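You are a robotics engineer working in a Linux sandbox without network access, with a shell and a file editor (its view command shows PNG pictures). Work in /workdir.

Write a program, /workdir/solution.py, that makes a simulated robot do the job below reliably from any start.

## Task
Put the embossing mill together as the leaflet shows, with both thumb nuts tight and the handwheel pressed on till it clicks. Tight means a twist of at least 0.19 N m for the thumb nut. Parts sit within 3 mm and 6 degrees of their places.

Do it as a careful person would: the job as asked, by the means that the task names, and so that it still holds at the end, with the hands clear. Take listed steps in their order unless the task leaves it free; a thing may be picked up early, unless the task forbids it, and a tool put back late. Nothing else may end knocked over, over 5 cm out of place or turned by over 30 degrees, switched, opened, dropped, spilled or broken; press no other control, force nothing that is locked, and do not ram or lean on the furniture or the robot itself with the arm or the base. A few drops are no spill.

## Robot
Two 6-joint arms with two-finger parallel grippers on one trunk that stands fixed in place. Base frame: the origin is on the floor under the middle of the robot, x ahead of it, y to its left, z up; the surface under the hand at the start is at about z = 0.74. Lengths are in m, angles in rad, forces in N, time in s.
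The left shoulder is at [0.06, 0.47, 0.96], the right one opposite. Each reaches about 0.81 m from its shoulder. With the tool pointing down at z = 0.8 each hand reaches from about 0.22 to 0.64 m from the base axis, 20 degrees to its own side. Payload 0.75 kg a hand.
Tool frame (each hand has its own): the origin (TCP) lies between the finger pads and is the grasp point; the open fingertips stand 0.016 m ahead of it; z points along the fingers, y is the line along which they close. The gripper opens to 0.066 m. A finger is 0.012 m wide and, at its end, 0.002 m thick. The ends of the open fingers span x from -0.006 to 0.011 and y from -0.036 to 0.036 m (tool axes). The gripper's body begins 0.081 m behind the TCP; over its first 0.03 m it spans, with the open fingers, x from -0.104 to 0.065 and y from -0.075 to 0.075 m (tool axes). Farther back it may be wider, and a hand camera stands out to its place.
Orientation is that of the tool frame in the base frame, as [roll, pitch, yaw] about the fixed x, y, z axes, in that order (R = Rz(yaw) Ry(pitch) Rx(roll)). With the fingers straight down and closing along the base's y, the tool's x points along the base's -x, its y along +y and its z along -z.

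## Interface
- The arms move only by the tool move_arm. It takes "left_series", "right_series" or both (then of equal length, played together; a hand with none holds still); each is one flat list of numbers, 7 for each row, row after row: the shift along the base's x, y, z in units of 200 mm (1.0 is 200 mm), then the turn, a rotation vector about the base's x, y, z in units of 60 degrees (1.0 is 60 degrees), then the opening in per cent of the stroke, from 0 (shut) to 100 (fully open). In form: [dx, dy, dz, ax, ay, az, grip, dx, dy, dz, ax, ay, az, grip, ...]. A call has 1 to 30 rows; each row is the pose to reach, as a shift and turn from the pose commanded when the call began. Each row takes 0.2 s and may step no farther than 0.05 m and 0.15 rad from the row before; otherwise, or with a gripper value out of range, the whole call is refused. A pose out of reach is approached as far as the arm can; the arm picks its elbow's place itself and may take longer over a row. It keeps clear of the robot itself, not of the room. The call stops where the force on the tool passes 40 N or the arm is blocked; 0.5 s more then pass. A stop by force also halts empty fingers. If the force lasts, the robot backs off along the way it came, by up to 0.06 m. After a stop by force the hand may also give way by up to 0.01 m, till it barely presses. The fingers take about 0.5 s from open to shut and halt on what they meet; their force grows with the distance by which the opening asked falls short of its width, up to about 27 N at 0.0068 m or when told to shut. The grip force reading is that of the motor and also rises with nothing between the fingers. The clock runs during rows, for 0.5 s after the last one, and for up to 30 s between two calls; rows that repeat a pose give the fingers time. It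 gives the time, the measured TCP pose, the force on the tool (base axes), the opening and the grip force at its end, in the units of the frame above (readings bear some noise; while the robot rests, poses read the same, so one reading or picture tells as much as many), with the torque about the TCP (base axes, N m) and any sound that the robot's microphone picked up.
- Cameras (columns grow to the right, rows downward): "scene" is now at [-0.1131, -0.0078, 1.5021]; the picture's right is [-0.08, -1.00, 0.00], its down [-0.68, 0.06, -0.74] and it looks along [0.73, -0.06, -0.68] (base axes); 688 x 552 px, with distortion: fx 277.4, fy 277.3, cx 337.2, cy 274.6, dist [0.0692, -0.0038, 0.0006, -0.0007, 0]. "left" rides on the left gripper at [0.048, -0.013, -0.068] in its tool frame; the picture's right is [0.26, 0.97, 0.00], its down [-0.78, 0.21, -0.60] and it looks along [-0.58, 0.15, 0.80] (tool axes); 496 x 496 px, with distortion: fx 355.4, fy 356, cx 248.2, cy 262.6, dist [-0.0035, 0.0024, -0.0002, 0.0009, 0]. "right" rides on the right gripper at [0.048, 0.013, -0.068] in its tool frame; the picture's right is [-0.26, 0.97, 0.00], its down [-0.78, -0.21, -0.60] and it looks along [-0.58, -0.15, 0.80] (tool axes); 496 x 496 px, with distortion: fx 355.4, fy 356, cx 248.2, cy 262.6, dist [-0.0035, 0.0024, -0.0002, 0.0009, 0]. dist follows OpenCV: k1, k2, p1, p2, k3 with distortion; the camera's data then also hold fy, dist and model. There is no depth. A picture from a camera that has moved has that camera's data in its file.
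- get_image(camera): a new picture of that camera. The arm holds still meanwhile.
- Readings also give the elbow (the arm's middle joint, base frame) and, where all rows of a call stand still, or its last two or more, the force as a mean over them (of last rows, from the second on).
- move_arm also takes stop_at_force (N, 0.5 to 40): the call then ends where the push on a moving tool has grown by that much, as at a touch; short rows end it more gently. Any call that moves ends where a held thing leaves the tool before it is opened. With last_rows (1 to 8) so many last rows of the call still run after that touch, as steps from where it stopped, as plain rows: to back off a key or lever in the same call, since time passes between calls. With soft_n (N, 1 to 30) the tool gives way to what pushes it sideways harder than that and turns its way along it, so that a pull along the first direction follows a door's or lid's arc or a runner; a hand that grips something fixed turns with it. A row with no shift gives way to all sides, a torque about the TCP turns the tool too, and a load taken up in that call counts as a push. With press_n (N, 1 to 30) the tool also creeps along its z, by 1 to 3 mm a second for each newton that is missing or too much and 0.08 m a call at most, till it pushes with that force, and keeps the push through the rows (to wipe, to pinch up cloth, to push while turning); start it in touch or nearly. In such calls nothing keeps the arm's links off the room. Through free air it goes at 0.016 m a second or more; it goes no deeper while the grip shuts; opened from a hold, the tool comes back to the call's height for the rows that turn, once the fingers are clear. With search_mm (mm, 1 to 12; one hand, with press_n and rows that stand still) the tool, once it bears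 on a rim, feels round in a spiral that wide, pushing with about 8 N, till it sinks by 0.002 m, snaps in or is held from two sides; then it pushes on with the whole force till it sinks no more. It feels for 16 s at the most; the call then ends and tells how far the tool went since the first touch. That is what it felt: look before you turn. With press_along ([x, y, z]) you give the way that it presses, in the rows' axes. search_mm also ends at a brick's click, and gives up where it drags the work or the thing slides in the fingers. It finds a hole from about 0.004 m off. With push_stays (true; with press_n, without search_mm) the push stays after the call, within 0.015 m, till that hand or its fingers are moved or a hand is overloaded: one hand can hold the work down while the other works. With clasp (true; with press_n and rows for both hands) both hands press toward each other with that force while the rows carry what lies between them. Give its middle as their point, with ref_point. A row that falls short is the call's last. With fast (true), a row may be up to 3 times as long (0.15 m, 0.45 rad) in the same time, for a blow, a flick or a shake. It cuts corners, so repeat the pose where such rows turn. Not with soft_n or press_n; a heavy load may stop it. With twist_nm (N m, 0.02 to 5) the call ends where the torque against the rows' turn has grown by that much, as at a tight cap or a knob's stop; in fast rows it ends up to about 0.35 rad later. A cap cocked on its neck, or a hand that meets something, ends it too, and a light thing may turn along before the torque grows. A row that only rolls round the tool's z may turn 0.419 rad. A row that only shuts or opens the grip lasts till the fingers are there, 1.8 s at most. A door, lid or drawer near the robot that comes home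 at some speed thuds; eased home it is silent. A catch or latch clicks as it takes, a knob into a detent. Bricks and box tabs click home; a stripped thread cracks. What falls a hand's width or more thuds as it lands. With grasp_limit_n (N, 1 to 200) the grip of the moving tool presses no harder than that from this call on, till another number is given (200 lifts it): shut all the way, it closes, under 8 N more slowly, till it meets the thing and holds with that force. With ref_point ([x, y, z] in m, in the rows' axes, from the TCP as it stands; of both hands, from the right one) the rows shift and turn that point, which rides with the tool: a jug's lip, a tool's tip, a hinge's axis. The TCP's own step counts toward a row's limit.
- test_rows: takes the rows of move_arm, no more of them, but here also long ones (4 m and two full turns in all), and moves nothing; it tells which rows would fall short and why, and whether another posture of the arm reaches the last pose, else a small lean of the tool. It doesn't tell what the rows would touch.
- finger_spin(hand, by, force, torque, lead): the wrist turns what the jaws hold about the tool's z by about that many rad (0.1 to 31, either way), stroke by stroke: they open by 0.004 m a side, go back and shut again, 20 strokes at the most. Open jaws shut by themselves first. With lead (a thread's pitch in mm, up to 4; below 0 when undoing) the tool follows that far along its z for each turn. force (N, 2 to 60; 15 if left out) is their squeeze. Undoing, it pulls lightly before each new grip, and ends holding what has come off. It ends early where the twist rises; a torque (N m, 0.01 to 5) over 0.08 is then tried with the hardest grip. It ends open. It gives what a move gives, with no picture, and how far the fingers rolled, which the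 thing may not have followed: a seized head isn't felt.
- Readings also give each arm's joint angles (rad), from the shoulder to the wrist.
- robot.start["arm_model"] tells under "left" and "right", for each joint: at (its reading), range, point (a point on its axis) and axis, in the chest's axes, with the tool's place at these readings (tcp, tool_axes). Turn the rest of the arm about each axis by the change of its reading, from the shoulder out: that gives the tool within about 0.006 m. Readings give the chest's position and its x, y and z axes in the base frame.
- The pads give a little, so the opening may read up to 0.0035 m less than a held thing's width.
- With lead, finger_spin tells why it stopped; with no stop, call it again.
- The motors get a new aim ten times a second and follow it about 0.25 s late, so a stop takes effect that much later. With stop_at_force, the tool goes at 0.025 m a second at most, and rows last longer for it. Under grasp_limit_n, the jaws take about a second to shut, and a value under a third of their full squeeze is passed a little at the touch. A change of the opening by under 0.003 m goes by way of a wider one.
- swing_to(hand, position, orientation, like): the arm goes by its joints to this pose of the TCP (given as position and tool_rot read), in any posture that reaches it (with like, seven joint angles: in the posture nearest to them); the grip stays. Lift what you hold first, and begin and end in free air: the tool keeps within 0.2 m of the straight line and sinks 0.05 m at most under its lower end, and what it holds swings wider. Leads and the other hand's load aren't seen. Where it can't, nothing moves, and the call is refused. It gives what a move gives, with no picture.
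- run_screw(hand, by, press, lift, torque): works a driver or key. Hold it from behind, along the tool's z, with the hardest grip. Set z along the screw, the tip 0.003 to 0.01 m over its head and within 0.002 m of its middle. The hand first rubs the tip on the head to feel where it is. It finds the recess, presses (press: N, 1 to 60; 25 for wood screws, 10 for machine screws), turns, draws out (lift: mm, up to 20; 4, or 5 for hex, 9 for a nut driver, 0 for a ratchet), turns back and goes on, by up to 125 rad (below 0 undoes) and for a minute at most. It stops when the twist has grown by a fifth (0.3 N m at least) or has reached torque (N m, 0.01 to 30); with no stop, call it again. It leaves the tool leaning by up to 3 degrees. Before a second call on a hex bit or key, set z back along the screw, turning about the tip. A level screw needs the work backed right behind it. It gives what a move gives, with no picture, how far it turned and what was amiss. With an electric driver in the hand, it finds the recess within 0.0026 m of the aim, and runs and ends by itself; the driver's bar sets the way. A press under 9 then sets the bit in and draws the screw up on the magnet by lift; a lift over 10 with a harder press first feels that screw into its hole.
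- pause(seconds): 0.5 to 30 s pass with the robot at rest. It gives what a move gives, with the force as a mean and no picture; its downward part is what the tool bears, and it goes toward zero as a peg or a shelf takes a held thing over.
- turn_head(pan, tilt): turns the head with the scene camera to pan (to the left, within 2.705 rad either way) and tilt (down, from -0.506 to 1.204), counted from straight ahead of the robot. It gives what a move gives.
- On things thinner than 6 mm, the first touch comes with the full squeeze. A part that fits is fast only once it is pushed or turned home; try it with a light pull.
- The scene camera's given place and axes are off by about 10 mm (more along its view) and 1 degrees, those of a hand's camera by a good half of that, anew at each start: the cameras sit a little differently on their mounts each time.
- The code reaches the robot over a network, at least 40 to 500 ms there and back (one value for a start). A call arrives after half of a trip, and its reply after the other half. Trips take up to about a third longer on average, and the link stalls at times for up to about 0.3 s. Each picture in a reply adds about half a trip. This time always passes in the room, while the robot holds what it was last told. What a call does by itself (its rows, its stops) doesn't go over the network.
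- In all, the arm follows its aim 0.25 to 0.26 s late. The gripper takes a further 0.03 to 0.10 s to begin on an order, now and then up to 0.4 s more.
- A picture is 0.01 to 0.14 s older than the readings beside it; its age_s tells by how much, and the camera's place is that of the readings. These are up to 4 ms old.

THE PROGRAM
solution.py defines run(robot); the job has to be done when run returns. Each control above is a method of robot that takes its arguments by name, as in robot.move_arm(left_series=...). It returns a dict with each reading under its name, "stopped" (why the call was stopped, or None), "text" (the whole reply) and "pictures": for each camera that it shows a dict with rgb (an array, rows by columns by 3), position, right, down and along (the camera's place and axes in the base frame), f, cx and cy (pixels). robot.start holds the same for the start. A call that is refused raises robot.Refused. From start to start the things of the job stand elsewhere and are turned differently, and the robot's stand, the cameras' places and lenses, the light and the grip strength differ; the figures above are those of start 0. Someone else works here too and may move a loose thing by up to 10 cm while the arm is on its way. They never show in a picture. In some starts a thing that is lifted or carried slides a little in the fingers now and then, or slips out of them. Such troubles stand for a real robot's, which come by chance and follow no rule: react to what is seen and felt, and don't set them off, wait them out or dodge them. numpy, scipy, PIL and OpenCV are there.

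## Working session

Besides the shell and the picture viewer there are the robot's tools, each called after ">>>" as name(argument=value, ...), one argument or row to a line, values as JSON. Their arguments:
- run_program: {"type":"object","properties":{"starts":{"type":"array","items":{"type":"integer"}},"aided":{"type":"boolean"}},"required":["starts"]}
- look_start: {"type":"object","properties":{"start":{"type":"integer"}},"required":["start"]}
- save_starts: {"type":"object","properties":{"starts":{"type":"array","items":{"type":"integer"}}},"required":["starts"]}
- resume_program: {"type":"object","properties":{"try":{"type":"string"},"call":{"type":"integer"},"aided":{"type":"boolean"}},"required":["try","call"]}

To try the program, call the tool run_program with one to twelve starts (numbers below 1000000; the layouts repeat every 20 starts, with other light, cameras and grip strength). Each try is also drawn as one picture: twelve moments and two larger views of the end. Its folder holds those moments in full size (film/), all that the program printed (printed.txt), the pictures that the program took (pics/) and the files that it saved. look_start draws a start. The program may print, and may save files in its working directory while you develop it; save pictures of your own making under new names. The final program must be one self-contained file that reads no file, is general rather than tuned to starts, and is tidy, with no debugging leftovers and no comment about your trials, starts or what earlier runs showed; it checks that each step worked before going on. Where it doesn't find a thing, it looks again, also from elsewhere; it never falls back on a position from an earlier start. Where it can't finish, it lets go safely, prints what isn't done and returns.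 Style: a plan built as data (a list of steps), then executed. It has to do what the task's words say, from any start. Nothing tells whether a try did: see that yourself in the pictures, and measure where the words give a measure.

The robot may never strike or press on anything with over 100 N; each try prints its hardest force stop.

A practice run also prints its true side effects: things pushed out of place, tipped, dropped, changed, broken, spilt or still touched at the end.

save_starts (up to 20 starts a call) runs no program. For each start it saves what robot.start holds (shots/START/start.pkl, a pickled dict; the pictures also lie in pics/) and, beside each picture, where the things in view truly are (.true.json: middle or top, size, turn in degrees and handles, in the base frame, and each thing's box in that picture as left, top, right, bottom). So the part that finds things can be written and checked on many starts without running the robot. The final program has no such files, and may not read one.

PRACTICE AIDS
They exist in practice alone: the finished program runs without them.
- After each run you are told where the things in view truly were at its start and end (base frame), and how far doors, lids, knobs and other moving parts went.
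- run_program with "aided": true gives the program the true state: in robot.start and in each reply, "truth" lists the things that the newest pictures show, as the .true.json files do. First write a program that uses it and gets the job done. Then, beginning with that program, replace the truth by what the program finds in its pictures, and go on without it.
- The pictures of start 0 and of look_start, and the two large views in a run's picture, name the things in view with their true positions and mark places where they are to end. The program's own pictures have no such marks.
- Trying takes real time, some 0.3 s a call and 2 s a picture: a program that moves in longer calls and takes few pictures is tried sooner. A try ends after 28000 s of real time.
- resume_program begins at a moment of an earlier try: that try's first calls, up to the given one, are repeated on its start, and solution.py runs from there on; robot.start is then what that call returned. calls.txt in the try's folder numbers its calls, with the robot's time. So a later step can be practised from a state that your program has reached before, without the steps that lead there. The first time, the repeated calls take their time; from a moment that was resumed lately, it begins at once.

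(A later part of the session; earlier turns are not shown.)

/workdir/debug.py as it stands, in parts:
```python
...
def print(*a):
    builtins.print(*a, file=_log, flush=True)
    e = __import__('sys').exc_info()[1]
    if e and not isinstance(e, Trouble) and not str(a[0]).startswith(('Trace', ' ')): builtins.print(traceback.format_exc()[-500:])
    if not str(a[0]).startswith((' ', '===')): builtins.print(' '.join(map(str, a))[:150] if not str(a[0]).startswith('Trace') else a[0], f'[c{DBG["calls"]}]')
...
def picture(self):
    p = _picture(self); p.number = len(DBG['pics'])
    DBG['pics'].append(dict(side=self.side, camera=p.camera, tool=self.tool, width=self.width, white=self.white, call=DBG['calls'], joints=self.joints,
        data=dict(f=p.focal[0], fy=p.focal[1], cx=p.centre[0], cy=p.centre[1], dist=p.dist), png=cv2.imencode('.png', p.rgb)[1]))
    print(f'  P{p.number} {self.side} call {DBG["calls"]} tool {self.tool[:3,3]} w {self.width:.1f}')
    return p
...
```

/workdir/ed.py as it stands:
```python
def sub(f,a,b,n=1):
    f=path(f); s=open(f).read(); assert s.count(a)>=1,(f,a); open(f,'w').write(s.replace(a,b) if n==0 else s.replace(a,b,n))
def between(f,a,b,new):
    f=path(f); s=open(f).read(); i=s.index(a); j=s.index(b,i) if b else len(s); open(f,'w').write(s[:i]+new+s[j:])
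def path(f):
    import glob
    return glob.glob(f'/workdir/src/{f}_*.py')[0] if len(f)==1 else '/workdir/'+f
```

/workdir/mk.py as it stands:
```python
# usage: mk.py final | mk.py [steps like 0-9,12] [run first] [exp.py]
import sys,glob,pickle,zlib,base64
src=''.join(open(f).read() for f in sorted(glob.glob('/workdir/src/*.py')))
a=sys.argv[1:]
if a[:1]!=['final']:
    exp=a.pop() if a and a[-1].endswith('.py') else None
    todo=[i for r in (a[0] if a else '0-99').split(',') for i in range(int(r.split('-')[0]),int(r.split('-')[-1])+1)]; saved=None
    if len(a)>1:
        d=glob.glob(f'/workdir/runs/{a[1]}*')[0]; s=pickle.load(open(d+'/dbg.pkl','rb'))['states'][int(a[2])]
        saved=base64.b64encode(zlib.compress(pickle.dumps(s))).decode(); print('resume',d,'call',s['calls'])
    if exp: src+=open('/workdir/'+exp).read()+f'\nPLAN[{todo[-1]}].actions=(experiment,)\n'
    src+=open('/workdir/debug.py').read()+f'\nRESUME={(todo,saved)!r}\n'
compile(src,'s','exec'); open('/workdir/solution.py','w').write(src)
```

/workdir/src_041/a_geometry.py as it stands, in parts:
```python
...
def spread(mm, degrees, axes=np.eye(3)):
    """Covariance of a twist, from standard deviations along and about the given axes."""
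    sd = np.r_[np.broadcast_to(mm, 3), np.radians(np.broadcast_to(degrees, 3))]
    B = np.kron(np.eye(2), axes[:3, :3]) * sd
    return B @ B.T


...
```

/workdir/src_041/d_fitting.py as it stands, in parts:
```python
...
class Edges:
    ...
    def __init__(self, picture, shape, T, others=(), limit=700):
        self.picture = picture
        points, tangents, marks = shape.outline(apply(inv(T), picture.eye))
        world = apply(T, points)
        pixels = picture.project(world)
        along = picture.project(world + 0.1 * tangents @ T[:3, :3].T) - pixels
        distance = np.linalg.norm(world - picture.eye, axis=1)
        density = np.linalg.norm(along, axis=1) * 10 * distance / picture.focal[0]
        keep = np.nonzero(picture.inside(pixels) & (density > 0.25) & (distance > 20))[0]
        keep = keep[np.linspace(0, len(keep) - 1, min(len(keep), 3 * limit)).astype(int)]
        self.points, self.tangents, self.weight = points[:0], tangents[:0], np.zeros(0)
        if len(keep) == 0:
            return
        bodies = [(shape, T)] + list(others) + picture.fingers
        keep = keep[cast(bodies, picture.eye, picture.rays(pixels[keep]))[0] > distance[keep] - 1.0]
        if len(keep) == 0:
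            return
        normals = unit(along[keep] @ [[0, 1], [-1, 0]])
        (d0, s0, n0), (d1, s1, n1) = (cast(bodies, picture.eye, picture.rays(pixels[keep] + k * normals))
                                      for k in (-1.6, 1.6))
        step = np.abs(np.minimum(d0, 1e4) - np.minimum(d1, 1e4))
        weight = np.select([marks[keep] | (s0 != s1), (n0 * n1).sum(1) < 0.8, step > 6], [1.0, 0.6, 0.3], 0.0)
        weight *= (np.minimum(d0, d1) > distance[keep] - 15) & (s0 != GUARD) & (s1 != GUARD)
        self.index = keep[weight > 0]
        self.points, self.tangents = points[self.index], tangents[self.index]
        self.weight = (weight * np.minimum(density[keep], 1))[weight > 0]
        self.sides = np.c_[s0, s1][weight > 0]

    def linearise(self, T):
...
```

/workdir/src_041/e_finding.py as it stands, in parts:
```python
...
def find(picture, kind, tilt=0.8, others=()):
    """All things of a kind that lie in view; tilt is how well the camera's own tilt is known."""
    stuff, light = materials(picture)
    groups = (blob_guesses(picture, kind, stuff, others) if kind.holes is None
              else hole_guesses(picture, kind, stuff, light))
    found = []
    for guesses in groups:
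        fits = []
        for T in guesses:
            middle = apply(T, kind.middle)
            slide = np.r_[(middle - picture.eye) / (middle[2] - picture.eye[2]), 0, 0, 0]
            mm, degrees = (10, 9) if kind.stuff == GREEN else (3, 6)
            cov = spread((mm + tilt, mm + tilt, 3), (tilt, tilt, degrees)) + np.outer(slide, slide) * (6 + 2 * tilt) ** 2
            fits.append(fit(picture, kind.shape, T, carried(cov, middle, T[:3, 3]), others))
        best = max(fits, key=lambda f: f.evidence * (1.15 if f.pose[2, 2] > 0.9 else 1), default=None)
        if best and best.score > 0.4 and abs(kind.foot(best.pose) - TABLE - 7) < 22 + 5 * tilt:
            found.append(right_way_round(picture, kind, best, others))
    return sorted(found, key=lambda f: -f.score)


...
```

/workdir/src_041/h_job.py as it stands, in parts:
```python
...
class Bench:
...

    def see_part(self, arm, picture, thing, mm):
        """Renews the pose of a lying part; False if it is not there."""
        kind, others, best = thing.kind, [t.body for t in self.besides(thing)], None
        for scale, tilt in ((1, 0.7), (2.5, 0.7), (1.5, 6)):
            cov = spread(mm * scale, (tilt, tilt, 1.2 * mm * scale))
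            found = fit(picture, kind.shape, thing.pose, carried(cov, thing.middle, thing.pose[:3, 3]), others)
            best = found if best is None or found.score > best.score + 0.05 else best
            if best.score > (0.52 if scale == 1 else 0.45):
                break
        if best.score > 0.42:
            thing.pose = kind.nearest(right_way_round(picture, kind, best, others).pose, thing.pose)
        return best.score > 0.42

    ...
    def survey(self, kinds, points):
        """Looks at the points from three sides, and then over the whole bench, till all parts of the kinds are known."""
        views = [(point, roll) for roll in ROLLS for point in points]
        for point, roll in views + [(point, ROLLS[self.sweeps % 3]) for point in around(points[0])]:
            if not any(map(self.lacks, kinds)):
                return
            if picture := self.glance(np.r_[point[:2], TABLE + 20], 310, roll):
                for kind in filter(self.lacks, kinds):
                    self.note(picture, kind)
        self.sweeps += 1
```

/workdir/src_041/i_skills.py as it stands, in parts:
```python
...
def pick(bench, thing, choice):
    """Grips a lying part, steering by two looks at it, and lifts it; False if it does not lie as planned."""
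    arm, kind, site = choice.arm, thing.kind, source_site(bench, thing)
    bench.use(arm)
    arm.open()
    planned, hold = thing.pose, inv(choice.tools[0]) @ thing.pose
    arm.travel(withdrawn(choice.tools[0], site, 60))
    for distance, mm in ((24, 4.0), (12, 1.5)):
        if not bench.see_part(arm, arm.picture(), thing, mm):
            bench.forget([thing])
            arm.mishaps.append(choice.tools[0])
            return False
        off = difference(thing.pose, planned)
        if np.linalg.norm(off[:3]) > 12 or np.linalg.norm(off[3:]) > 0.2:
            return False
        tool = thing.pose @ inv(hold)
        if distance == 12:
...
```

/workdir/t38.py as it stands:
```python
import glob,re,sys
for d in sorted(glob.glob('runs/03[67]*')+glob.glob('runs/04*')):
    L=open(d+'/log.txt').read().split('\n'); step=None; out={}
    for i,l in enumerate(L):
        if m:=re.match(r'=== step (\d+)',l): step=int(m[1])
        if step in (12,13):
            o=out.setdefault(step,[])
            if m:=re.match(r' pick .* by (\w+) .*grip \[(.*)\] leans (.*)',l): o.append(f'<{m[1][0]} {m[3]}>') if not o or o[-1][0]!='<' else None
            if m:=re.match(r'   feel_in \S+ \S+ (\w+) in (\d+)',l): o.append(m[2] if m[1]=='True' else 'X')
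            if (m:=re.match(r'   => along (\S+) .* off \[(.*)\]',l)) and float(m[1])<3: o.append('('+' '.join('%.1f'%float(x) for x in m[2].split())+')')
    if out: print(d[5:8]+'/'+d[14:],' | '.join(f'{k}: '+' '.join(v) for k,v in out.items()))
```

```bash
cd /workdir; python3 - <<'E'
from ed import *
sub('d',"""        self.index = keep[weight > 0]
        self.points, self.tangents = points[self.index], tangents[self.index]
        self.weight = (weight * np.minimum(density[keep], 1))[weight > 0]
        self.sides = np.c_[s0, s1][weight > 0]
""","""        self.points, self.tangents = points[keep][weight > 0], tangents[keep][weight > 0]
        self.weight = (weight * np.minimum(density[keep], 1))[weight > 0]
""")
sub('h',"def see_part(self, arm, picture, thing, mm):","def see_part(self, picture, thing, mm):")
sub('i',"bench.see_part(arm, arm.picture(), thing, mm)","bench.see_part(arm.picture(), thing, mm)")
sub('e',"""            cov = spread((mm + tilt, mm + tilt, 3), (tilt, tilt, degrees)) + np.outer(slide, slide) * (6 + 2 * tilt) ** 2
""","""            cov = spread((mm + tilt, mm + tilt, 3), (tilt, tilt, degrees))
            cov += np.outer(slide, slide) * (6 + 2 * tilt) ** 2
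""")
sub('h',"Looks at the points from three sides, and then over the whole bench, till all parts of the kinds are known.","Looks at the points from three sides, then over the whole bench, till all parts of the kinds are known.")
E
awk 'length>120{print FILENAME": "FNR": "length}' src/*.py; grep -n see_part debug.py; python3 mk.py 0-14; df -h /workdir | tail -1
```

```text
/dev/vda        252G  7.6G   74G  10% /
```

>>> run_program(
  starts=[35,36,37,38,39,40,42,44],
)

```text
start 35: the program ran to its end; ended at 1518 s after 992 calls; force stops 0; side effects: none; picture: runs/042_start35/film.png
truly, at the start (base frame, m): mill frame middle [0.533, -0.055, 0.797], turned -92.0 degrees; rubber roller middle [0.672, 0.2, 0.764], turned 180.0 degrees; brass roller middle [0.602, 0.19, 0.764], turned 180.0 degrees; bronze bearing middle [0.495, -0.225, 0.762], turned -90.0 degrees; pressure block middle [0.495, -0.34, 0.76], turned -90.0 degrees; clamp bar middle [0.58, -0.23, 0.758], turned -90.0 degrees; feed table middle [0.505, 0.255, 0.758], turned -90.0 degrees; bronze bearing middle [0.495, -0.282, 0.762], turned -90.0 degrees; pressure block middle [0.495, -0.397, 0.76], turned -90.0 degrees; clamp bar middle [0.58, -0.285, 0.758], turned -90.0 degrees; feed table middle [0.505, 0.145, 0.758], turned -90.0 degrees; thumb nut middle [0.665, -0.232, 0.755], turned 90.0 degrees; thumb nut middle [0.665, -0.294, 0.755], turned 90.0 degrees; handwheel middle [0.619, -0.381, 0.774], turned 0.0 degrees; roller board middle [0.58, 0.2, 0.747], turned -90.0 degrees
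truly, at the end (base frame, m): mill frame middle [0.326, -0.019, 0.797], turned -63.0 degrees; rubber roller middle [0.326, -0.019, 0.78], turned 27.0 degrees; brass roller middle [0.331, -0.027, 0.812], turned -153.0 degrees; bronze bearing middle [0.301, 0.031, 0.799], turned 117.0 degrees; pressure block middle [0.301, 0.031, 0.824], turned 117.0 degrees; clamp bar middle [0.302, 0.031, 0.84], turned 117.0 degrees; feed table middle [0.371, 0.003, 0.791], turned -63.0 degrees; bronze bearing middle [0.351, -0.068, 0.799], turned -63.0 degrees; pressure block middle [0.351, -0.068, 0.824], turned 117.0 degrees; clamp bar middle [0.351, -0.067, 0.84], turned -63.0 degrees; feed table middle [0.281, -0.041, 0.791], turned -64.0 degrees; thumb nut middle [0.37, -0.058, 0.852], turned -46.0 degrees; thumb nut middle [0.321, 0.04, 0.852], turned -47.0 degrees; handwheel middle [0.362, -0.089, 0.812], turned -153.0 degrees; bearing board middle [0.578, -0.31, 0.749], turned -90.0 degrees; roller board middle [0.577, 0.201, 0.747], turned -90.0 degrees
bearing by the handwheel: the right arm: stopped in row 7 (right hand): the held thing left the tool; the commanded pose is now the measured one [c216]
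The mill is put together. [c992]
END 992 calls, 154 pictures, 1728 s real, 175 s cpu [c992]

start 36: the program ran to its end; ended at 1614 s after 1019 calls; force stops 0; side effects: none; picture: runs/042_start36/film.png
truly, at the start (base frame, m): mill frame middle [0.575, -0.043, 0.797], turned -81.0 degrees; rubber roller middle [0.672, 0.2, 0.764], turned 180.0 degrees; brass roller middle [0.602, 0.19, 0.764], turned 180.0 degrees; bronze bearing middle [0.495, -0.225, 0.762], turned -90.0 degrees; pressure block middle [0.495, -0.34, 0.76], turned -90.0 degrees; clamp bar middle [0.58, -0.23, 0.758], turned -90.0 degrees; feed table middle [0.505, 0.255, 0.758], turned -90.0 degrees; bronze bearing middle [0.495, -0.282, 0.762], turned -90.0 degrees; pressure block middle [0.495, -0.397, 0.76], turned -90.0 degrees; clamp bar middle [0.58, -0.285, 0.758], turned -90.0 degrees; feed table middle [0.505, 0.145, 0.758], turned -90.0 degrees; thumb nut middle [0.665, -0.232, 0.755], turned 90.0 degrees; thumb nut middle [0.665, -0.294, 0.755], turned 90.0 degrees; handwheel middle [0.619, -0.381, 0.774], turned 0.0 degrees
truly, at the end (base frame, m): mill frame middle [0.317, -0.02, 0.797], turned -72.0 degrees; rubber roller middle [0.317, -0.02, 0.78], turned 18.0 degrees; brass roller middle [0.32, -0.029, 0.812], turned -161.0 degrees; bronze bearing middle [0.3, 0.032, 0.799], turned 108.0 degrees; pressure block middle [0.3, 0.032, 0.824], turned 108.0 degrees; clamp bar middle [0.335, -0.072, 0.84], turned 109.0 degrees; feed table middle [0.269, -0.036, 0.791], turned 108.0 degrees; bronze bearing middle [0.335, -0.072, 0.799], turned 109.0 degrees; pressure block middle [0.335, -0.072, 0.824], turned 108.0 degrees; clamp bar middle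 [0.3, 0.032, 0.84], turned 109.0 degrees; feed table middle [0.364, -0.004, 0.791], turned 109.0 degrees; thumb nut middle [0.355, -0.065, 0.852], turned -141.0 degrees; thumb nut middle [0.32, 0.039, 0.852], turned 22.0 degrees; handwheel middle [0.343, -0.095, 0.812], turned -161.0 degrees; bearing board middle [0.577, -0.311, 0.749], turned -90.0 degrees; roller board middle [0.575, 0.201, 0.747], turned -90.0 degrees
The mill is put together. [c1019]
END 1019 calls, 143 pictures, 1898 s real, 140 s cpu [c1019]

start 37: the program ran to its end; ended at 1586 s after 997 calls; force stops 0; side effects: none; picture: runs/042_start37/film.png
truly, at the start (base frame, m): mill frame middle [0.561, -0.047, 0.797], turned -75.0 degrees; rubber roller middle [0.672, 0.2, 0.764], turned 180.0 degrees; brass roller middle [0.602, 0.19, 0.764], turned 180.0 degrees; bronze bearing middle [0.497, -0.225, 0.762], turned -88.0 degrees; pressure block middle [0.5, -0.34, 0.76], turned -88.0 degrees; clamp bar middle [0.582, -0.228, 0.758], turned -88.0 degrees; feed table middle [0.505, 0.255, 0.758], turned -90.0 degrees; bronze bearing middle [0.499, -0.282, 0.762], turned -88.0 degrees; pressure block middle [0.502, -0.397, 0.76], turned -88.0 degrees; clamp bar middle [0.584, -0.283, 0.758], turned -88.0 degrees; feed table middle [0.505, 0.145, 0.758], turned -90.0 degrees; thumb nut middle [0.667, -0.227, 0.755], turned 92.0 degrees; thumb nut middle [0.669, -0.289, 0.755], turned 92.0 degrees; handwheel middle [0.625, -0.378, 0.774], turned 1.0 degrees; roller board middle [0.58, 0.2, 0.747], turned -90.0 degrees; bearing board middle [0.585, -0.308, 0.749], turned -88.0 degrees
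truly, at the end (base frame, m): mill frame middle [0.324, -0.015, 0.797], turned -63.0 degrees; rubber roller middle [0.324, -0.015, 0.78], turned 27.0 degrees; brass roller middle [0.327, -0.025, 0.812], turned -153.0 degrees; pressure block middle [0.299, 0.034, 0.824], turned 117.0 degrees; clamp bar middle [0.299, 0.033, 0.84], turned 117.0 degrees; feed table middle [0.368, 0.007, 0.791], turned -63.0 degrees; bronze bearing middle [0.299, 0.034, 0.799], turned -63.0 degrees; pressure block middle [0.348, -0.065, 0.824], turned 117.0 degrees; clamp bar middle [0.348, -0.064, 0.84], turned 116.0 degrees; feed table middle [0.279, -0.037, 0.791], turned -63.0 degrees; thumb nut middle [0.368, -0.054, 0.852], turned -165.0 degrees; thumb nut middle [0.318, 0.044, 0.852], turned -51.0 degrees; handwheel middle [0.358, -0.087, 0.812], turned -153.0 degrees; bearing board middle [0.581, -0.311, 0.749], turned -89.0 degrees; roller board middle [0.579, 0.201, 0.747], turned -90.0 degrees
The mill is put together. [c997]
END 997 calls, 142 pictures, 1859 s real, 138 s cpu [c997]

start 38: the program ran to its end; ended at 1790 s after 1044 calls; force stops 0; side effects: none; picture: runs/042_start38/film.png
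truly, at the start (base frame, m): mill frame middle [0.525, -0.044, 0.797], turned -95.0 degrees; rubber roller middle [0.672, 0.2, 0.764], turned 180.0 degrees; brass roller middle [0.602, 0.19, 0.764], turned 180.0 degrees; bronze bearing middle [0.495, -0.225, 0.762], turned -90.0 degrees; pressure block middle [0.495, -0.34, 0.76], turned -90.0 degrees; clamp bar middle [0.58, -0.23, 0.758], turned -90.0 degrees; feed table middle [0.505, 0.255, 0.758], turned -90.0 degrees; bronze bearing middle [0.495, -0.282, 0.762], turned -90.0 degrees; pressure block middle [0.495, -0.397, 0.76], turned -90.0 degrees; clamp bar middle [0.58, -0.285, 0.758], turned -90.0 degrees; feed table middle [0.505, 0.145, 0.758], turned -90.0 degrees; thumb nut middle [0.665, -0.232, 0.755], turned 90.0 degrees; thumb nut middle [0.665, -0.294, 0.755], turned 90.0 degrees; handwheel middle [0.619, -0.381, 0.774], turned 0.0 degrees; bearing board middle [0.58, -0.31, 0.749], turned -90.0 degrees; roller board middle [0.58, 0.2, 0.747], turned -90.0 degrees
truly, at the end (base frame, m): mill frame middle [0.318, -0.014, 0.797], turned -71.0 degrees; rubber roller middle [0.318, -0.014, 0.78], turned 19.0 degrees; brass roller middle [0.322, -0.023, 0.812], turned -161.0 degrees; bronze bearing middle [0.337, -0.066, 0.799], turned 109.0 degrees; pressure block middle [0.337, -0.065, 0.824], turned 109.0 degrees; clamp bar middle [0.337, -0.065, 0.84], turned 110.0 degrees; feed table middle [0.365, 0.003, 0.791], turned -71.0 degrees; bronze bearing middle [0.3, 0.039, 0.799], turned 109.0 degrees; pressure block middle [0.3, 0.038, 0.824], turned 109.0 degrees; clamp bar middle [0.3, 0.039, 0.84], turned 110.0 degrees; feed table middle [0.271, -0.031, 0.791], turned -70.0 degrees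; thumb nut middle [0.357, -0.058, 0.852], turned -146.0 degrees; thumb nut middle [0.32, 0.045, 0.852], turned 34.0 degrees; handwheel middle [0.345, -0.088, 0.812], turned -161.0 degrees; bearing board middle [0.578, -0.311, 0.749], turned -90.0 degrees; roller board middle [0.578, 0.201, 0.747], turned -90.0 degrees
brass roller: the brass roller stands 3.7 mm off its seat [c306]
The mill is put together. [c1044]
END 1044 calls, 160 pictures, 1938 s real, 176 s cpu [c1044]

start 39: the program ran to its end; ended at 1623 s after 1067 calls; force stops 0; side effects: none; picture: runs/042_start39/film.png
truly, at the start (base frame, m): mill frame middle [0.572, -0.043, 0.797], turned -69.0 degrees; rubber roller middle [0.672, 0.2, 0.764], turned -180.0 degrees; brass roller middle [0.602, 0.19, 0.764], turned -180.0 degrees; bronze bearing middle [0.495, -0.225, 0.762], turned -90.0 degrees; pressure block middle [0.495, -0.34, 0.76], turned -90.0 degrees; clamp bar middle [0.58, -0.23, 0.758], turned -90.0 degrees; feed table middle [0.505, 0.255, 0.758], turned -90.0 degrees; bronze bearing middle [0.495, -0.282, 0.762], turned -90.0 degrees; pressure block middle [0.495, -0.397, 0.76], turned -90.0 degrees; clamp bar middle [0.58, -0.285, 0.758], turned -90.0 degrees; feed table middle [0.505, 0.145, 0.758], turned -90.0 degrees; thumb nut middle [0.665, -0.232, 0.755], turned 90.0 degrees; thumb nut middle [0.665, -0.294, 0.755], turned 90.0 degrees; handwheel middle [0.619, -0.381, 0.774], turned 0.0 degrees; bearing board middle [0.58, -0.31, 0.749], turned -90.0 degrees; roller board middle [0.58, 0.2, 0.747], turned -90.0 degrees
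truly, at the end (base frame, m): mill frame middle [0.318, -0.018, 0.797], turned -67.0 degrees; rubber roller middle [0.319, -0.018, 0.78], turned 23.0 degrees; brass roller middle [0.323, -0.027, 0.812], turned -156.0 degrees; bronze bearing middle [0.297, 0.033, 0.799], turned 113.0 degrees; pressure block middle [0.297, 0.033, 0.824], turned 113.0 degrees; clamp bar middle [0.34, -0.068, 0.84], turned 113.0 degrees; feed table middle [0.364, 0.001, 0.791], turned -67.0 degrees; bronze bearing middle [0.34, -0.069, 0.799], turned 113.0 degrees; pressure block middle [0.34, -0.069, 0.824], turned 113.0 degrees; clamp bar middle [0.297, 0.033, 0.84], turned 114.0 degrees; feed table middle [0.273, -0.038, 0.791], turned -67.0 degrees; thumb nut middle [0.36, -0.06, 0.852], turned -138.0 degrees; thumb nut middle [0.317, 0.041, 0.852], turned -51.0 degrees; handwheel middle [0.351, -0.091, 0.812], turned -156.0 degrees; bearing board middle [0.577, -0.31, 0.749], turned -90.0 degrees; roller board middle [0.578, 0.201, 0.747], turned -90.0 degrees
The mill is put together. [c1067]
END 1067 calls, 152 pictures, 1935 s real, 154 s cpu [c1067]

start 40: the program ran to its end; ended at 1649 s after 993 calls; force stops 0; side effects: none; picture: runs/042_start40/film.png
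truly, at the start (base frame, m): mill frame middle [0.528, -0.072, 0.797], turned -82.0 degrees; rubber roller middle [0.676, 0.172, 0.764], turned -180.0 degrees; brass roller middle [0.606, 0.161, 0.764], turned -180.0 degrees; bronze bearing middle [0.495, -0.225, 0.762], turned -90.0 degrees; pressure block middle [0.495, -0.34, 0.76], turned -90.0 degrees; clamp bar middle [0.58, -0.23, 0.758], turned -90.0 degrees; feed table middle [0.509, 0.226, 0.758], turned -90.0 degrees; bronze bearing middle [0.495, -0.282, 0.762], turned -90.0 degrees; pressure block middle [0.495, -0.397, 0.76], turned -90.0 degrees; clamp bar middle [0.58, -0.285, 0.758], turned -90.0 degrees; feed table middle [0.509, 0.116, 0.758], turned -90.0 degrees; thumb nut middle [0.665, -0.232, 0.755], turned 90.0 degrees; thumb nut middle [0.665, -0.294, 0.755], turned 90.0 degrees; handwheel middle [0.619, -0.381, 0.774], turned 0.0 degrees; bearing board middle [0.58, -0.31, 0.749], turned -90.0 degrees; roller board middle [0.584, 0.171, 0.747], turned -90.0 degrees
truly, at the end (base frame, m): mill frame middle [0.335, -0.018, 0.797], turned -57.0 degrees; rubber roller middle [0.335, -0.019, 0.78], turned -147.0 degrees; brass roller middle [0.341, -0.026, 0.812], turned -147.0 degrees; pressure block middle [0.366, -0.064, 0.824], turned -57.0 degrees; clamp bar middle [0.305, 0.028, 0.84], turned 124.0 degrees; feed table middle [0.293, -0.046, 0.791], turned 123.0 degrees; bronze bearing middle [0.305, 0.028, 0.799], turned -57.0 degrees; pressure block middle [0.305, 0.028, 0.824], turned 123.0 degrees; clamp bar middle [0.365, -0.064, 0.84], turned -57.0 degrees; feed table middle [0.377, 0.009, 0.791], turned 123.0 degrees; thumb nut middle [0.384, -0.052, 0.852], turned -44.0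 degrees; thumb nut middle [0.323, 0.04, 0.852], turned -8.0 degrees; handwheel middle [0.379, -0.084, 0.812], turned -147.0 degrees; bearing board middle [0.577, -0.311, 0.749], turned -90.0 degrees; roller board middle [0.581, 0.172, 0.747], turned -90.0 degrees
The mill is put together. [c993]
END 993 calls, 148 pictures, 1809 s real, 151 s cpu [c993]

start 42: the program ran to its end; ended at 1558 s after 1028 calls; force stops 0; side effects: none; picture: runs/042_start42/film.png
truly, at the start (base frame, m): mill frame middle [0.521, -0.054, 0.797], turned -86.0 degrees; rubber roller middle [0.672, 0.2, 0.764], turned -180.0 degrees; brass roller middle [0.602, 0.19, 0.764], turned -180.0 degrees; bronze bearing middle [0.495, -0.225, 0.762], turned -90.0 degrees; pressure block middle [0.495, -0.34, 0.76], turned -90.0 degrees; clamp bar middle [0.58, -0.23, 0.758], turned -90.0 degrees; feed table middle [0.505, 0.255, 0.758], turned -90.0 degrees; bronze bearing middle [0.495, -0.282, 0.762], turned -90.0 degrees; pressure block middle [0.495, -0.397, 0.76], turned -90.0 degrees; clamp bar middle [0.58, -0.285, 0.758], turned -90.0 degrees; feed table middle [0.505, 0.145, 0.758], turned -90.0 degrees; thumb nut middle [0.665, -0.232, 0.755], turned 90.0 degrees; thumb nut middle [0.665, -0.294, 0.755], turned 90.0 degrees; handwheel middle [0.619, -0.381, 0.774], turned 0.0 degrees; bearing board middle [0.58, -0.31, 0.749], turned -90.0 degrees
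truly, at the end (base frame, m): mill frame middle [0.321, -0.016, 0.797], turned -62.0 degrees; rubber roller middle [0.322, -0.016, 0.78], turned 28.0 degrees; brass roller middle [0.326, -0.024, 0.812], turned -152.0 degrees; bronze bearing middle [0.296, 0.033, 0.799], turned 118.0 degrees; pressure block middle [0.296, 0.033, 0.824], turned 118.0 degrees; clamp bar middle [0.348, -0.064, 0.84], turned 119.0 degrees; feed table middle [0.366, 0.007, 0.791], turned -62.0 degrees; pressure block middle [0.347, -0.064, 0.824], turned 118.0 degrees; clamp bar middle [0.295, 0.032, 0.84], turned 118.0 degrees; feed table middle [0.277, -0.04, 0.791], turned -62.0 degrees; thumb nut middle [0.367, -0.054, 0.852], turned -45.0 degrees; thumb nut middle [0.315, 0.043, 0.852], turned -47.0 degrees; handwheel middle [0.359, -0.086, 0.812], turned -152.0 degrees; bearing board middle [0.576, -0.311, 0.749], turned -90.0 degrees; roller board middle [0.579, 0.2, 0.747], turned -90.0 degrees
The mill is put together. [c1028]
END 1028 calls, 156 pictures, 1810 s real, 176 s cpu [c1028]

start 44: the program ran to its end; ended at 1719 s after 1020 calls; force stops 0; side effects: none; picture: runs/042_start44/film.png
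truly, at the start (base frame, m): mill frame middle [0.527, -0.056, 0.797], turned -117.0 degrees; rubber roller middle [0.675, 0.234, 0.764], turned 178.0 degrees; brass roller middle [0.605, 0.227, 0.764], turned 178.0 degrees; bronze bearing middle [0.495, -0.225, 0.762], turned -90.0 degrees; pressure block middle [0.495, -0.34, 0.76], turned -90.0 degrees; clamp bar middle [0.58, -0.23, 0.758], turned -90.0 degrees; feed table middle [0.51, 0.295, 0.758], turned -92.0 degrees; bronze bearing middle [0.495, -0.282, 0.762], turned -90.0 degrees; pressure block middle [0.495, -0.397, 0.76], turned -90.0 degrees; clamp bar middle [0.58, -0.285, 0.758], turned -90.0 degrees; feed table middle [0.506, 0.185, 0.758], turned -92.0 degrees; thumb nut middle [0.665, -0.232, 0.755], turned 90.0 degrees; thumb nut middle [0.665, -0.294, 0.755], turned 90.0 degrees; handwheel middle [0.619, -0.381, 0.774], turned 0.0 degrees; bearing board middle [0.58, -0.31, 0.749], turned -90.0 degrees
truly, at the end (base frame, m): mill frame middle [0.311, -0.008, 0.797], turned -63.0 degrees; rubber roller middle [0.312, -0.008, 0.78], turned 27.0 degrees; brass roller middle [0.317, -0.016, 0.812], turned -153.0 degrees; bronze bearing middle [0.337, -0.057, 0.799], turned -63.0 degrees; pressure block middle [0.337, -0.057, 0.824], turned 117.0 degrees; clamp bar middle [0.337, -0.057, 0.84], turned 117.0 degrees; feed table middle [0.356, 0.014, 0.791], turned -63.0 degrees; bronze bearing middle [0.286, 0.041, 0.799], turned 117.0 degrees; pressure block middle [0.286, 0.041, 0.824], turned 117.0 degrees; clamp bar middle [0.286, 0.041, 0.84], turned 118.0 degrees; feed table middle [0.267, -0.031, 0.791], turned -62.0 degrees; thumb nut middle [0.356, -0.047, 0.852], turned 20.0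 degrees; thumb nut middle [0.306, 0.051, 0.852], turned -53.0 degrees; handwheel middle [0.348, -0.078, 0.812], turned -153.0 degrees; bearing board middle [0.578, -0.311, 0.749], turned -90.0 degrees; roller board middle [0.577, 0.239, 0.747], turned -92.0 degrees
The mill is put together. [c1020]
END 1020 calls, 161 pictures, 1949 s real, 146 s cpu [c1020]
```

```bash
cd /workdir; cp -r src src_042; python3 t38.py | tail -8; cat t19.py; python3 t19.py 042 2>&1 | tail -20; grep -h "feel_in" runs/042*/log.txt | awk '{print $2,$4}' | sort | uniq -c
```

```text
042/35 12: <l [15, 15]> 4 (0.0 -0.1 0.3 -0.7 -0.1 -0.1) | 13: <l [10, 10]> 11 (-0.0 0.2 0.1 0.0 -0.1 -0.5)
042/36 12: <l [15, 15]> 7 (0.3 1.2 0.4 0.0 0.0 0.0) | 13: <l [10, 10]> 6 (0.1 0.2 0.2 0.1 -0.1 0.2)
042/37 12: <l [15, 15]> 8 (0.1 0.1 0.2 -0.1 0.1 -0.0) | 13: <l [10, 10]> 16 (-0.2 0.2 0.3 0.3 -0.1 0.2)
042/38 12: <l [15, 15]> 7 (-0.2 0.1 0.3 -0.2 -0.3 0.1) | 13: <l [10, 10]> 6 (-0.1 0.3 0.2 0.5 -0.1 0.1)
042/39 12: <l [15, 15]> 7 (0.1 -0.3 0.3 -0.2 -0.2 0.2) | 13: <l [10, 10]> 5 (0.6 0.3 0.4 0.5 -0.3 -0.3)
042/40 12: <l [15, 15]> 9 (0.2 -0.0 0.2 -0.0 -0.1 0.0) | 13: <l [5, 5]> 9 (-0.1 0.2 0.3 -0.5 -0.6 -0.0)
042/42 12: <l [15, 15]> 11 (0.3 -0.2 0.3 -0.1 -0.3 -0.0) | 13: <l [10, 10]> 10 (0.1 0.1 0.2 0.3 -0.2 -0.2)
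042/44 12: <l [15, 15]> 9 (0.1 -0.0 0.4 -0.1 -0.3 0.2) | 13: <l [10, 10]> 13 (0.0 0.2 0.3 0.1 0.1 0.2)
import re,sys,glob
for run in sys.argv[1:]:
    txt=open(f'runs/{run}/log.txt').read(); txt=txt[txt.index('=== step 10'):]; txt=txt[:txt.find('=== step 12')]
    print(run); line=''
    for l in txt.split('\n'):
        if m:=re.match(r'   inspect ([-\d.]+)',l): line+=f' h{m[1]}'
        elif (m:=re.match(r'   shut ([\d.]+)\d* ([\d.]+)',l)): hard=float(m[2])>17; line+=f' [{float(m[1]):.1f} {m[2]}N]' if hard else ' ['
        elif m:=re.match(r'      roll c\d+ q6 ([-\d.]+) twist ([-\d.]+).* w ([\d.]+)',l):
            if float(m[3])<27: line+=f' {float(m[1]):.2f}:{int(float(m[2])*100)}' if hard else f' {int(float(m[2])*100)}'
        elif l.startswith(('thumb','===')): print('   ',line); line='' if l[0]=='=' else ' !!'
    print('   ',line)
Traceback (most recent call last):
  File "/workdir/t19.py", line 3, in <module>
    txt=open(f'runs/{run}/log.txt').read(); txt=txt[txt.index('=== step 10'):]; txt=txt[:txt.find('=== step 12')]
        ~~~~^^^^^^^^^^^^^^^^^^^^^^^
FileNotFoundError: [Errno 2] No such file or directory: 'runs/042/log.txt'
     16 (13, True
     16 (20, True
     19 (24, True
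      9 (29, True
     16 (51, True
     16 (6, True
      8 (61, True
      9 (7, True
     11 (8, True
```

View /workdir/runs/042_start38/film.png

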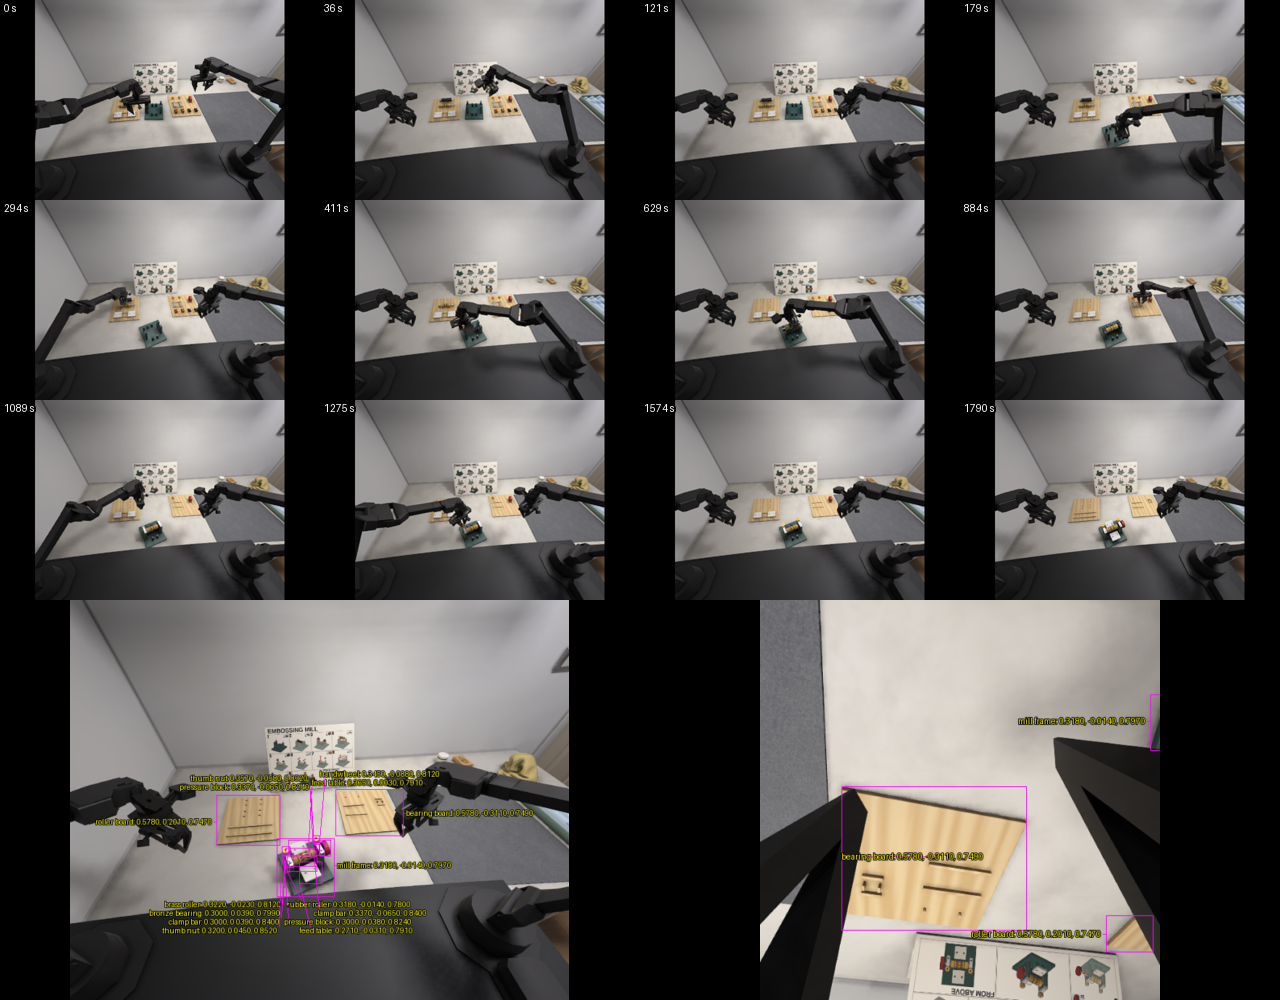

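```bash
cd /workdir; python3 t19.py $(ls runs | grep 042) | cut -c1-900 | sed -E 's/( h[0-9.]+ \[ [-0-9 ]*)+ h/ … h/' | rev | cut -c1-330 | rev
```

```text
bash: rev: command not found
bash: rev: command not found
```

```bash
cd /workdir; python3 t19.py $(ls runs | grep 042) | python3 -c "
import sys
for l in sys.stdin: print(l.rstrip()[-330:]) if l.strip() else None"
```

```text
042_start35
     [22.3 32.7N] [23.7 32.6N] [ 6 h5.6 [ 8 h5.4 [ 5 h4.6 [ 6 h3.6 [ 8 h2.9 [ 3 h2.2 [ 3 h1.2 [22.2 32.8N] -2.50:3 -2.25:1 -2.00:4 -1.75:1 -1.50:6 -1.25:4 -1.00:3 -0.76:10 -0.51:5 -0.26:7 -0.02:16 0.21:36 h-0.2 [23.3 33.2N] 0.12:0 0.21:27 0.23:23 0.26:31 h-0.0
     [22.3 33.5N] [23.7 33.5N] [ 3 h5.9 [ 5 h5.2 [ 6 h4.6 [ -2 h3.6 [ 4 h2.7 [ 1 h1.8 [ 7 h1.0 [22.3 33.3N] -2.51:3 -2.26:5 -2.01:8 -1.76:4 -1.51:4 -1.26:5 -1.01:4 -0.76:6 -0.52:12 -0.28:30 h-0.1 [23.7 33.0N] 0.09:28 0.11:32 h-0.1
042_start36
:6 -1.75:6 -1.51:7 -1.26:3 -1.01:4 -0.76:7 -0.51:4 -0.26:3 -0.01:8 0.24:5 0.49:2 0.74:7 0.99:0 1.25:3 1.50:0 1.75:3 1.99:5 2.25:2 2.49:6 2.74:2 h0.8 [22.5 25.1N] -2.50:2 -2.25:4 -2.01:5 -1.76:10 -1.51:6 -1.26:2 -1.02:10 -0.77:6 -0.52:15 -0.29:28 h0.3 [24.0 24.6N] 0.09:18 0.13:18 0.16:17 0.18:18 0.22:7 0.34:8 0.46:8 0.56:34 h-0.0
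:4 0.24:3 0.49:3 0.74:6 0.99:6 1.24:6 1.49:5 1.74:6 1.99:8 2.24:5 2.49:7 2.74:4 h0.9 [22.5 25.1N] -2.50:-1 -2.26:3 -2.00:-3 -1.76:1 -1.50:3 -1.26:4 -1.01:3 -0.76:5 -0.51:3 -0.27:4 -0.01:6 0.23:11 0.47:22 h-0.4 [24.1 24.9N] 0.08:20 0.11:21 0.15:22 0.18:16 0.21:16 0.24:14 0.27:12 0.30:9 0.43:4 0.53:22 0.56:32 0.58:28 0.61:32 h-0.3
042_start37
:2 -2.25:5 -2.01:8 -1.75:2 -1.50:6 -1.25:2 -1.00:4 -0.76:5 -0.50:2 -0.26:4 -0.00:3 0.25:5 0.49:3 0.75:8 1.00:2 1.24:4 1.50:3 1.75:2 2.00:1 2.24:2 2.49:7 2.75:5 h0.9 [22.3 26.0N] -2.50:6 -2.26:1 -2.01:6 -1.76:4 -1.51:4 -1.25:2 -1.00:3 -0.76:5 -0.50:3 -0.26:7 -0.01:15 0.21:34 h-1.1 [23.5 26.8N] 0.13:0 0.21:27 0.24:28 0.27:33 h-1.2
1 -1.26:2 -1.01:6 -0.76:7 -0.50:4 -0.25:0 -0.01:3 0.24:6 0.50:0 0.74:5 0.99:2 1.24:4 1.49:0 1.75:2 2.00:8 2.24:5 2.50:3 2.75:3 h0.7 [22.5 25.8N] -2.50:5 -2.26:5 -2.00:2 -1.76:3 -1.50:3 -1.26:4 -1.01:5 -0.76:4 -0.51:2 -0.26:5 -0.02:11 0.22:17 h-0.2 [23.7 26.2N] 0.11:-4 0.21:18 0.24:18 0.27:21 0.29:24 0.32:25 0.35:28 0.38:32 h-0.3
042_start38
h1.6 [22.3 27.3N] -2.50:6 -2.25:3 -2.00:4 -1.76:8 -1.51:10 -1.25:5 -1.00:8 -0.76:3 -0.51:4 -0.26:2 -0.01:4 0.24:4 0.50:5 0.74:7 0.99:7 1.24:7 1.49:3 1.74:8 1.99:9 2.24:8 2.49:5 2.74:10 h0.9 [22.4 27.1N] -2.51:2 -2.25:6 -2.00:7 -1.76:4 -1.51:4 -1.26:6 -1.00:3 -0.76:10 -0.53:19 h0.1 [23.8 27.5N] 0.10:6 0.21:8 0.32:24 0.35:31 h-0.1
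     [24.0 27.1N] [23.6 27.6N] [ 4 h6.1 [ 6 h5.5 [ 0 h4.9 [ 4 h3.7 [ 8 h3.0 [ 5 h1.8 [ 1 h1.0 [22.6 26.9N] -2.51:5 -2.26:3 -2.01:9 -1.76:2 -1.50:1 -1.26:6 -1.01:1 -0.76:5 -0.51:0 -0.26:4 -0.01:0 0.24:7 0.47:13 0.70:41 h-0.5 [23.0 26.8N] 0.07:38 h-0.7
042_start39
 -2.26:2 -2.01:4 -1.76:4 -1.51:11 -1.25:4 -1.00:10 -0.76:5 -0.51:8 -0.25:2 -0.00:2 0.25:-1 0.49:5 0.74:6 0.99:4 1.25:2 1.50:5 1.75:8 1.99:6 2.24:7 2.49:8 2.75:8 h0.8 [22.5 25.1N] -2.50:4 -2.25:5 -2.00:6 -1.75:5 -1.51:4 -1.26:5 -1.01:8 -0.76:1 -0.50:3 -0.26:5 -0.02:12 0.21:30 h0.0 [23.5 24.9N] 0.12:1 0.21:19 0.23:28 0.26:34 h-0.2
6 0.49:7 0.74:5 0.99:8 1.24:4 1.49:-2 1.74:6 1.99:3 2.24:5 2.49:3 2.74:2 h0.7 [22.2 24.8N] -2.51:2 -2.25:1 -2.00:3 -1.75:1 -1.50:1 -1.25:1 -1.00:-3 -0.76:3 -0.51:3 -0.26:3 -0.00:4 0.24:8 0.47:19 h-0.2 [23.5 25.6N] 0.09:24 0.12:17 0.15:19 0.19:16 0.21:19 0.25:13 0.28:15 0.32:11 0.35:9 0.48:-2 0.56:24 0.59:28 0.62:28 0.65:33 h-0.7
042_start40
     [23.5 32.6N] [22.2 33.4N] [ 5 h5.4 [ 1 h5.1 [ 5 h4.3 [ 3 h3.4 [ 4 h2.6 [ 4 h1.8 [ 4 h0.9 [22.1 33.2N] -2.51:7 -2.26:3 -2.01:-1 -1.75:-1 -1.51:7 -1.26:7 -1.01:3 -0.76:3 -0.51:7 -0.26:12 -0.02:13 0.22:18 h0.2 [23.4 32.9N] 0.11:1 0.21:17 0.24:20 0.26:30 0.29:27 0.32:30 h-0.2
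     [22.3 32.5N] [23.4 32.6N] [ 6 h5.7 [ 4 h5.5 [ 6 h3.1 [ 5 h3.3 [ 7 h2.5 [ 6 h1.9 [ 4 h1.0 [22.2 33.2N] -2.51:2 -2.25:2 -2.00:4 -1.75:4 -1.50:4 -1.26:8 -1.00:3 -0.76:8 -0.52:18 h0.3 [23.7 32.8N] 0.12:-2 0.22:14 0.24:18 0.28:15 0.30:19 0.34:19 0.36:17 0.39:27 0.41:25 0.44:30 0.47:28 0.50:31 h0.1
042_start42
     [22.3 33.2N] [23.6 33.5N] [ 4 h5.6 [ 5 h4.8 [ 8 h4.2 [ 6 h3.5 [ 4 h2.7 [ 6 h1.8 [ 1 h0.9 [22.5 32.3N] -2.50:3 -2.25:13 -2.01:9 -1.75:3 -1.51:3 -1.26:2 -1.01:4 -0.76:-1 -0.50:4 -0.26:6 -0.02:12 0.21:31 h0.0 [23.4 33.2N] 0.12:-7 0.20:27 0.22:38 h0.0
:4 -1.01:3 -0.76:4 -0.51:2 -0.26:8 -0.01:7 0.24:2 0.49:2 0.74:7 0.99:6 1.24:4 1.49:5 1.74:5 1.99:-1 2.24:5 2.49:2 2.74:3 h0.7 [22.3 33.1N] -2.50:6 -2.26:5 -2.00:0 -1.76:1 -1.51:6 -1.25:5 -1.00:0 -0.76:5 -0.52:11 -0.29:32 h0.2 [23.8 33.0N] 0.08:26 0.12:22 0.15:17 0.18:19 0.21:16 0.24:13 0.28:12 0.31:11 0.34:2 0.46:5 0.55:34 h-0.1
042_start44
 h1.5 [22.5 32.7N] -2.50:2 -2.25:5 -2.00:7 -1.75:4 -1.50:4 -1.26:10 -1.00:3 -0.76:3 -0.50:2 -0.26:5 -0.01:2 0.24:0 0.49:6 0.74:8 0.99:4 1.24:7 1.50:6 1.74:5 1.99:2 2.24:5 2.50:0 2.75:4 h0.8 [22.1 33.0N] -2.50:9 -2.25:4 -2.01:5 -1.75:3 -1.51:2 -1.25:3 -1.01:7 -0.77:10 -0.54:27 h0.2 [23.8 32.6N] 0.11:7 0.22:18 0.24:23 0.26:31 h0.1
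.26:2 -2.01:4 -1.76:4 -1.51:4 -1.26:1 -1.01:8 -0.76:1 -0.52:5 -0.26:0 -0.01:0 0.25:0 0.49:1 0.74:3 0.99:5 1.24:6 1.49:6 1.74:4 2.00:6 2.24:3 2.50:0 2.75:4 h0.8 [22.4 32.6N] -2.51:-2 -2.26:0 -2.01:5 -1.76:1 -1.51:6 -1.26:6 -1.01:5 -0.76:3 -0.52:4 -0.26:1 -0.01:3 0.24:5 0.49:4 0.73:9 0.96:30 h-0.2 [23.5 32.8N] 0.11:-2 0.20:33 h0.2
```

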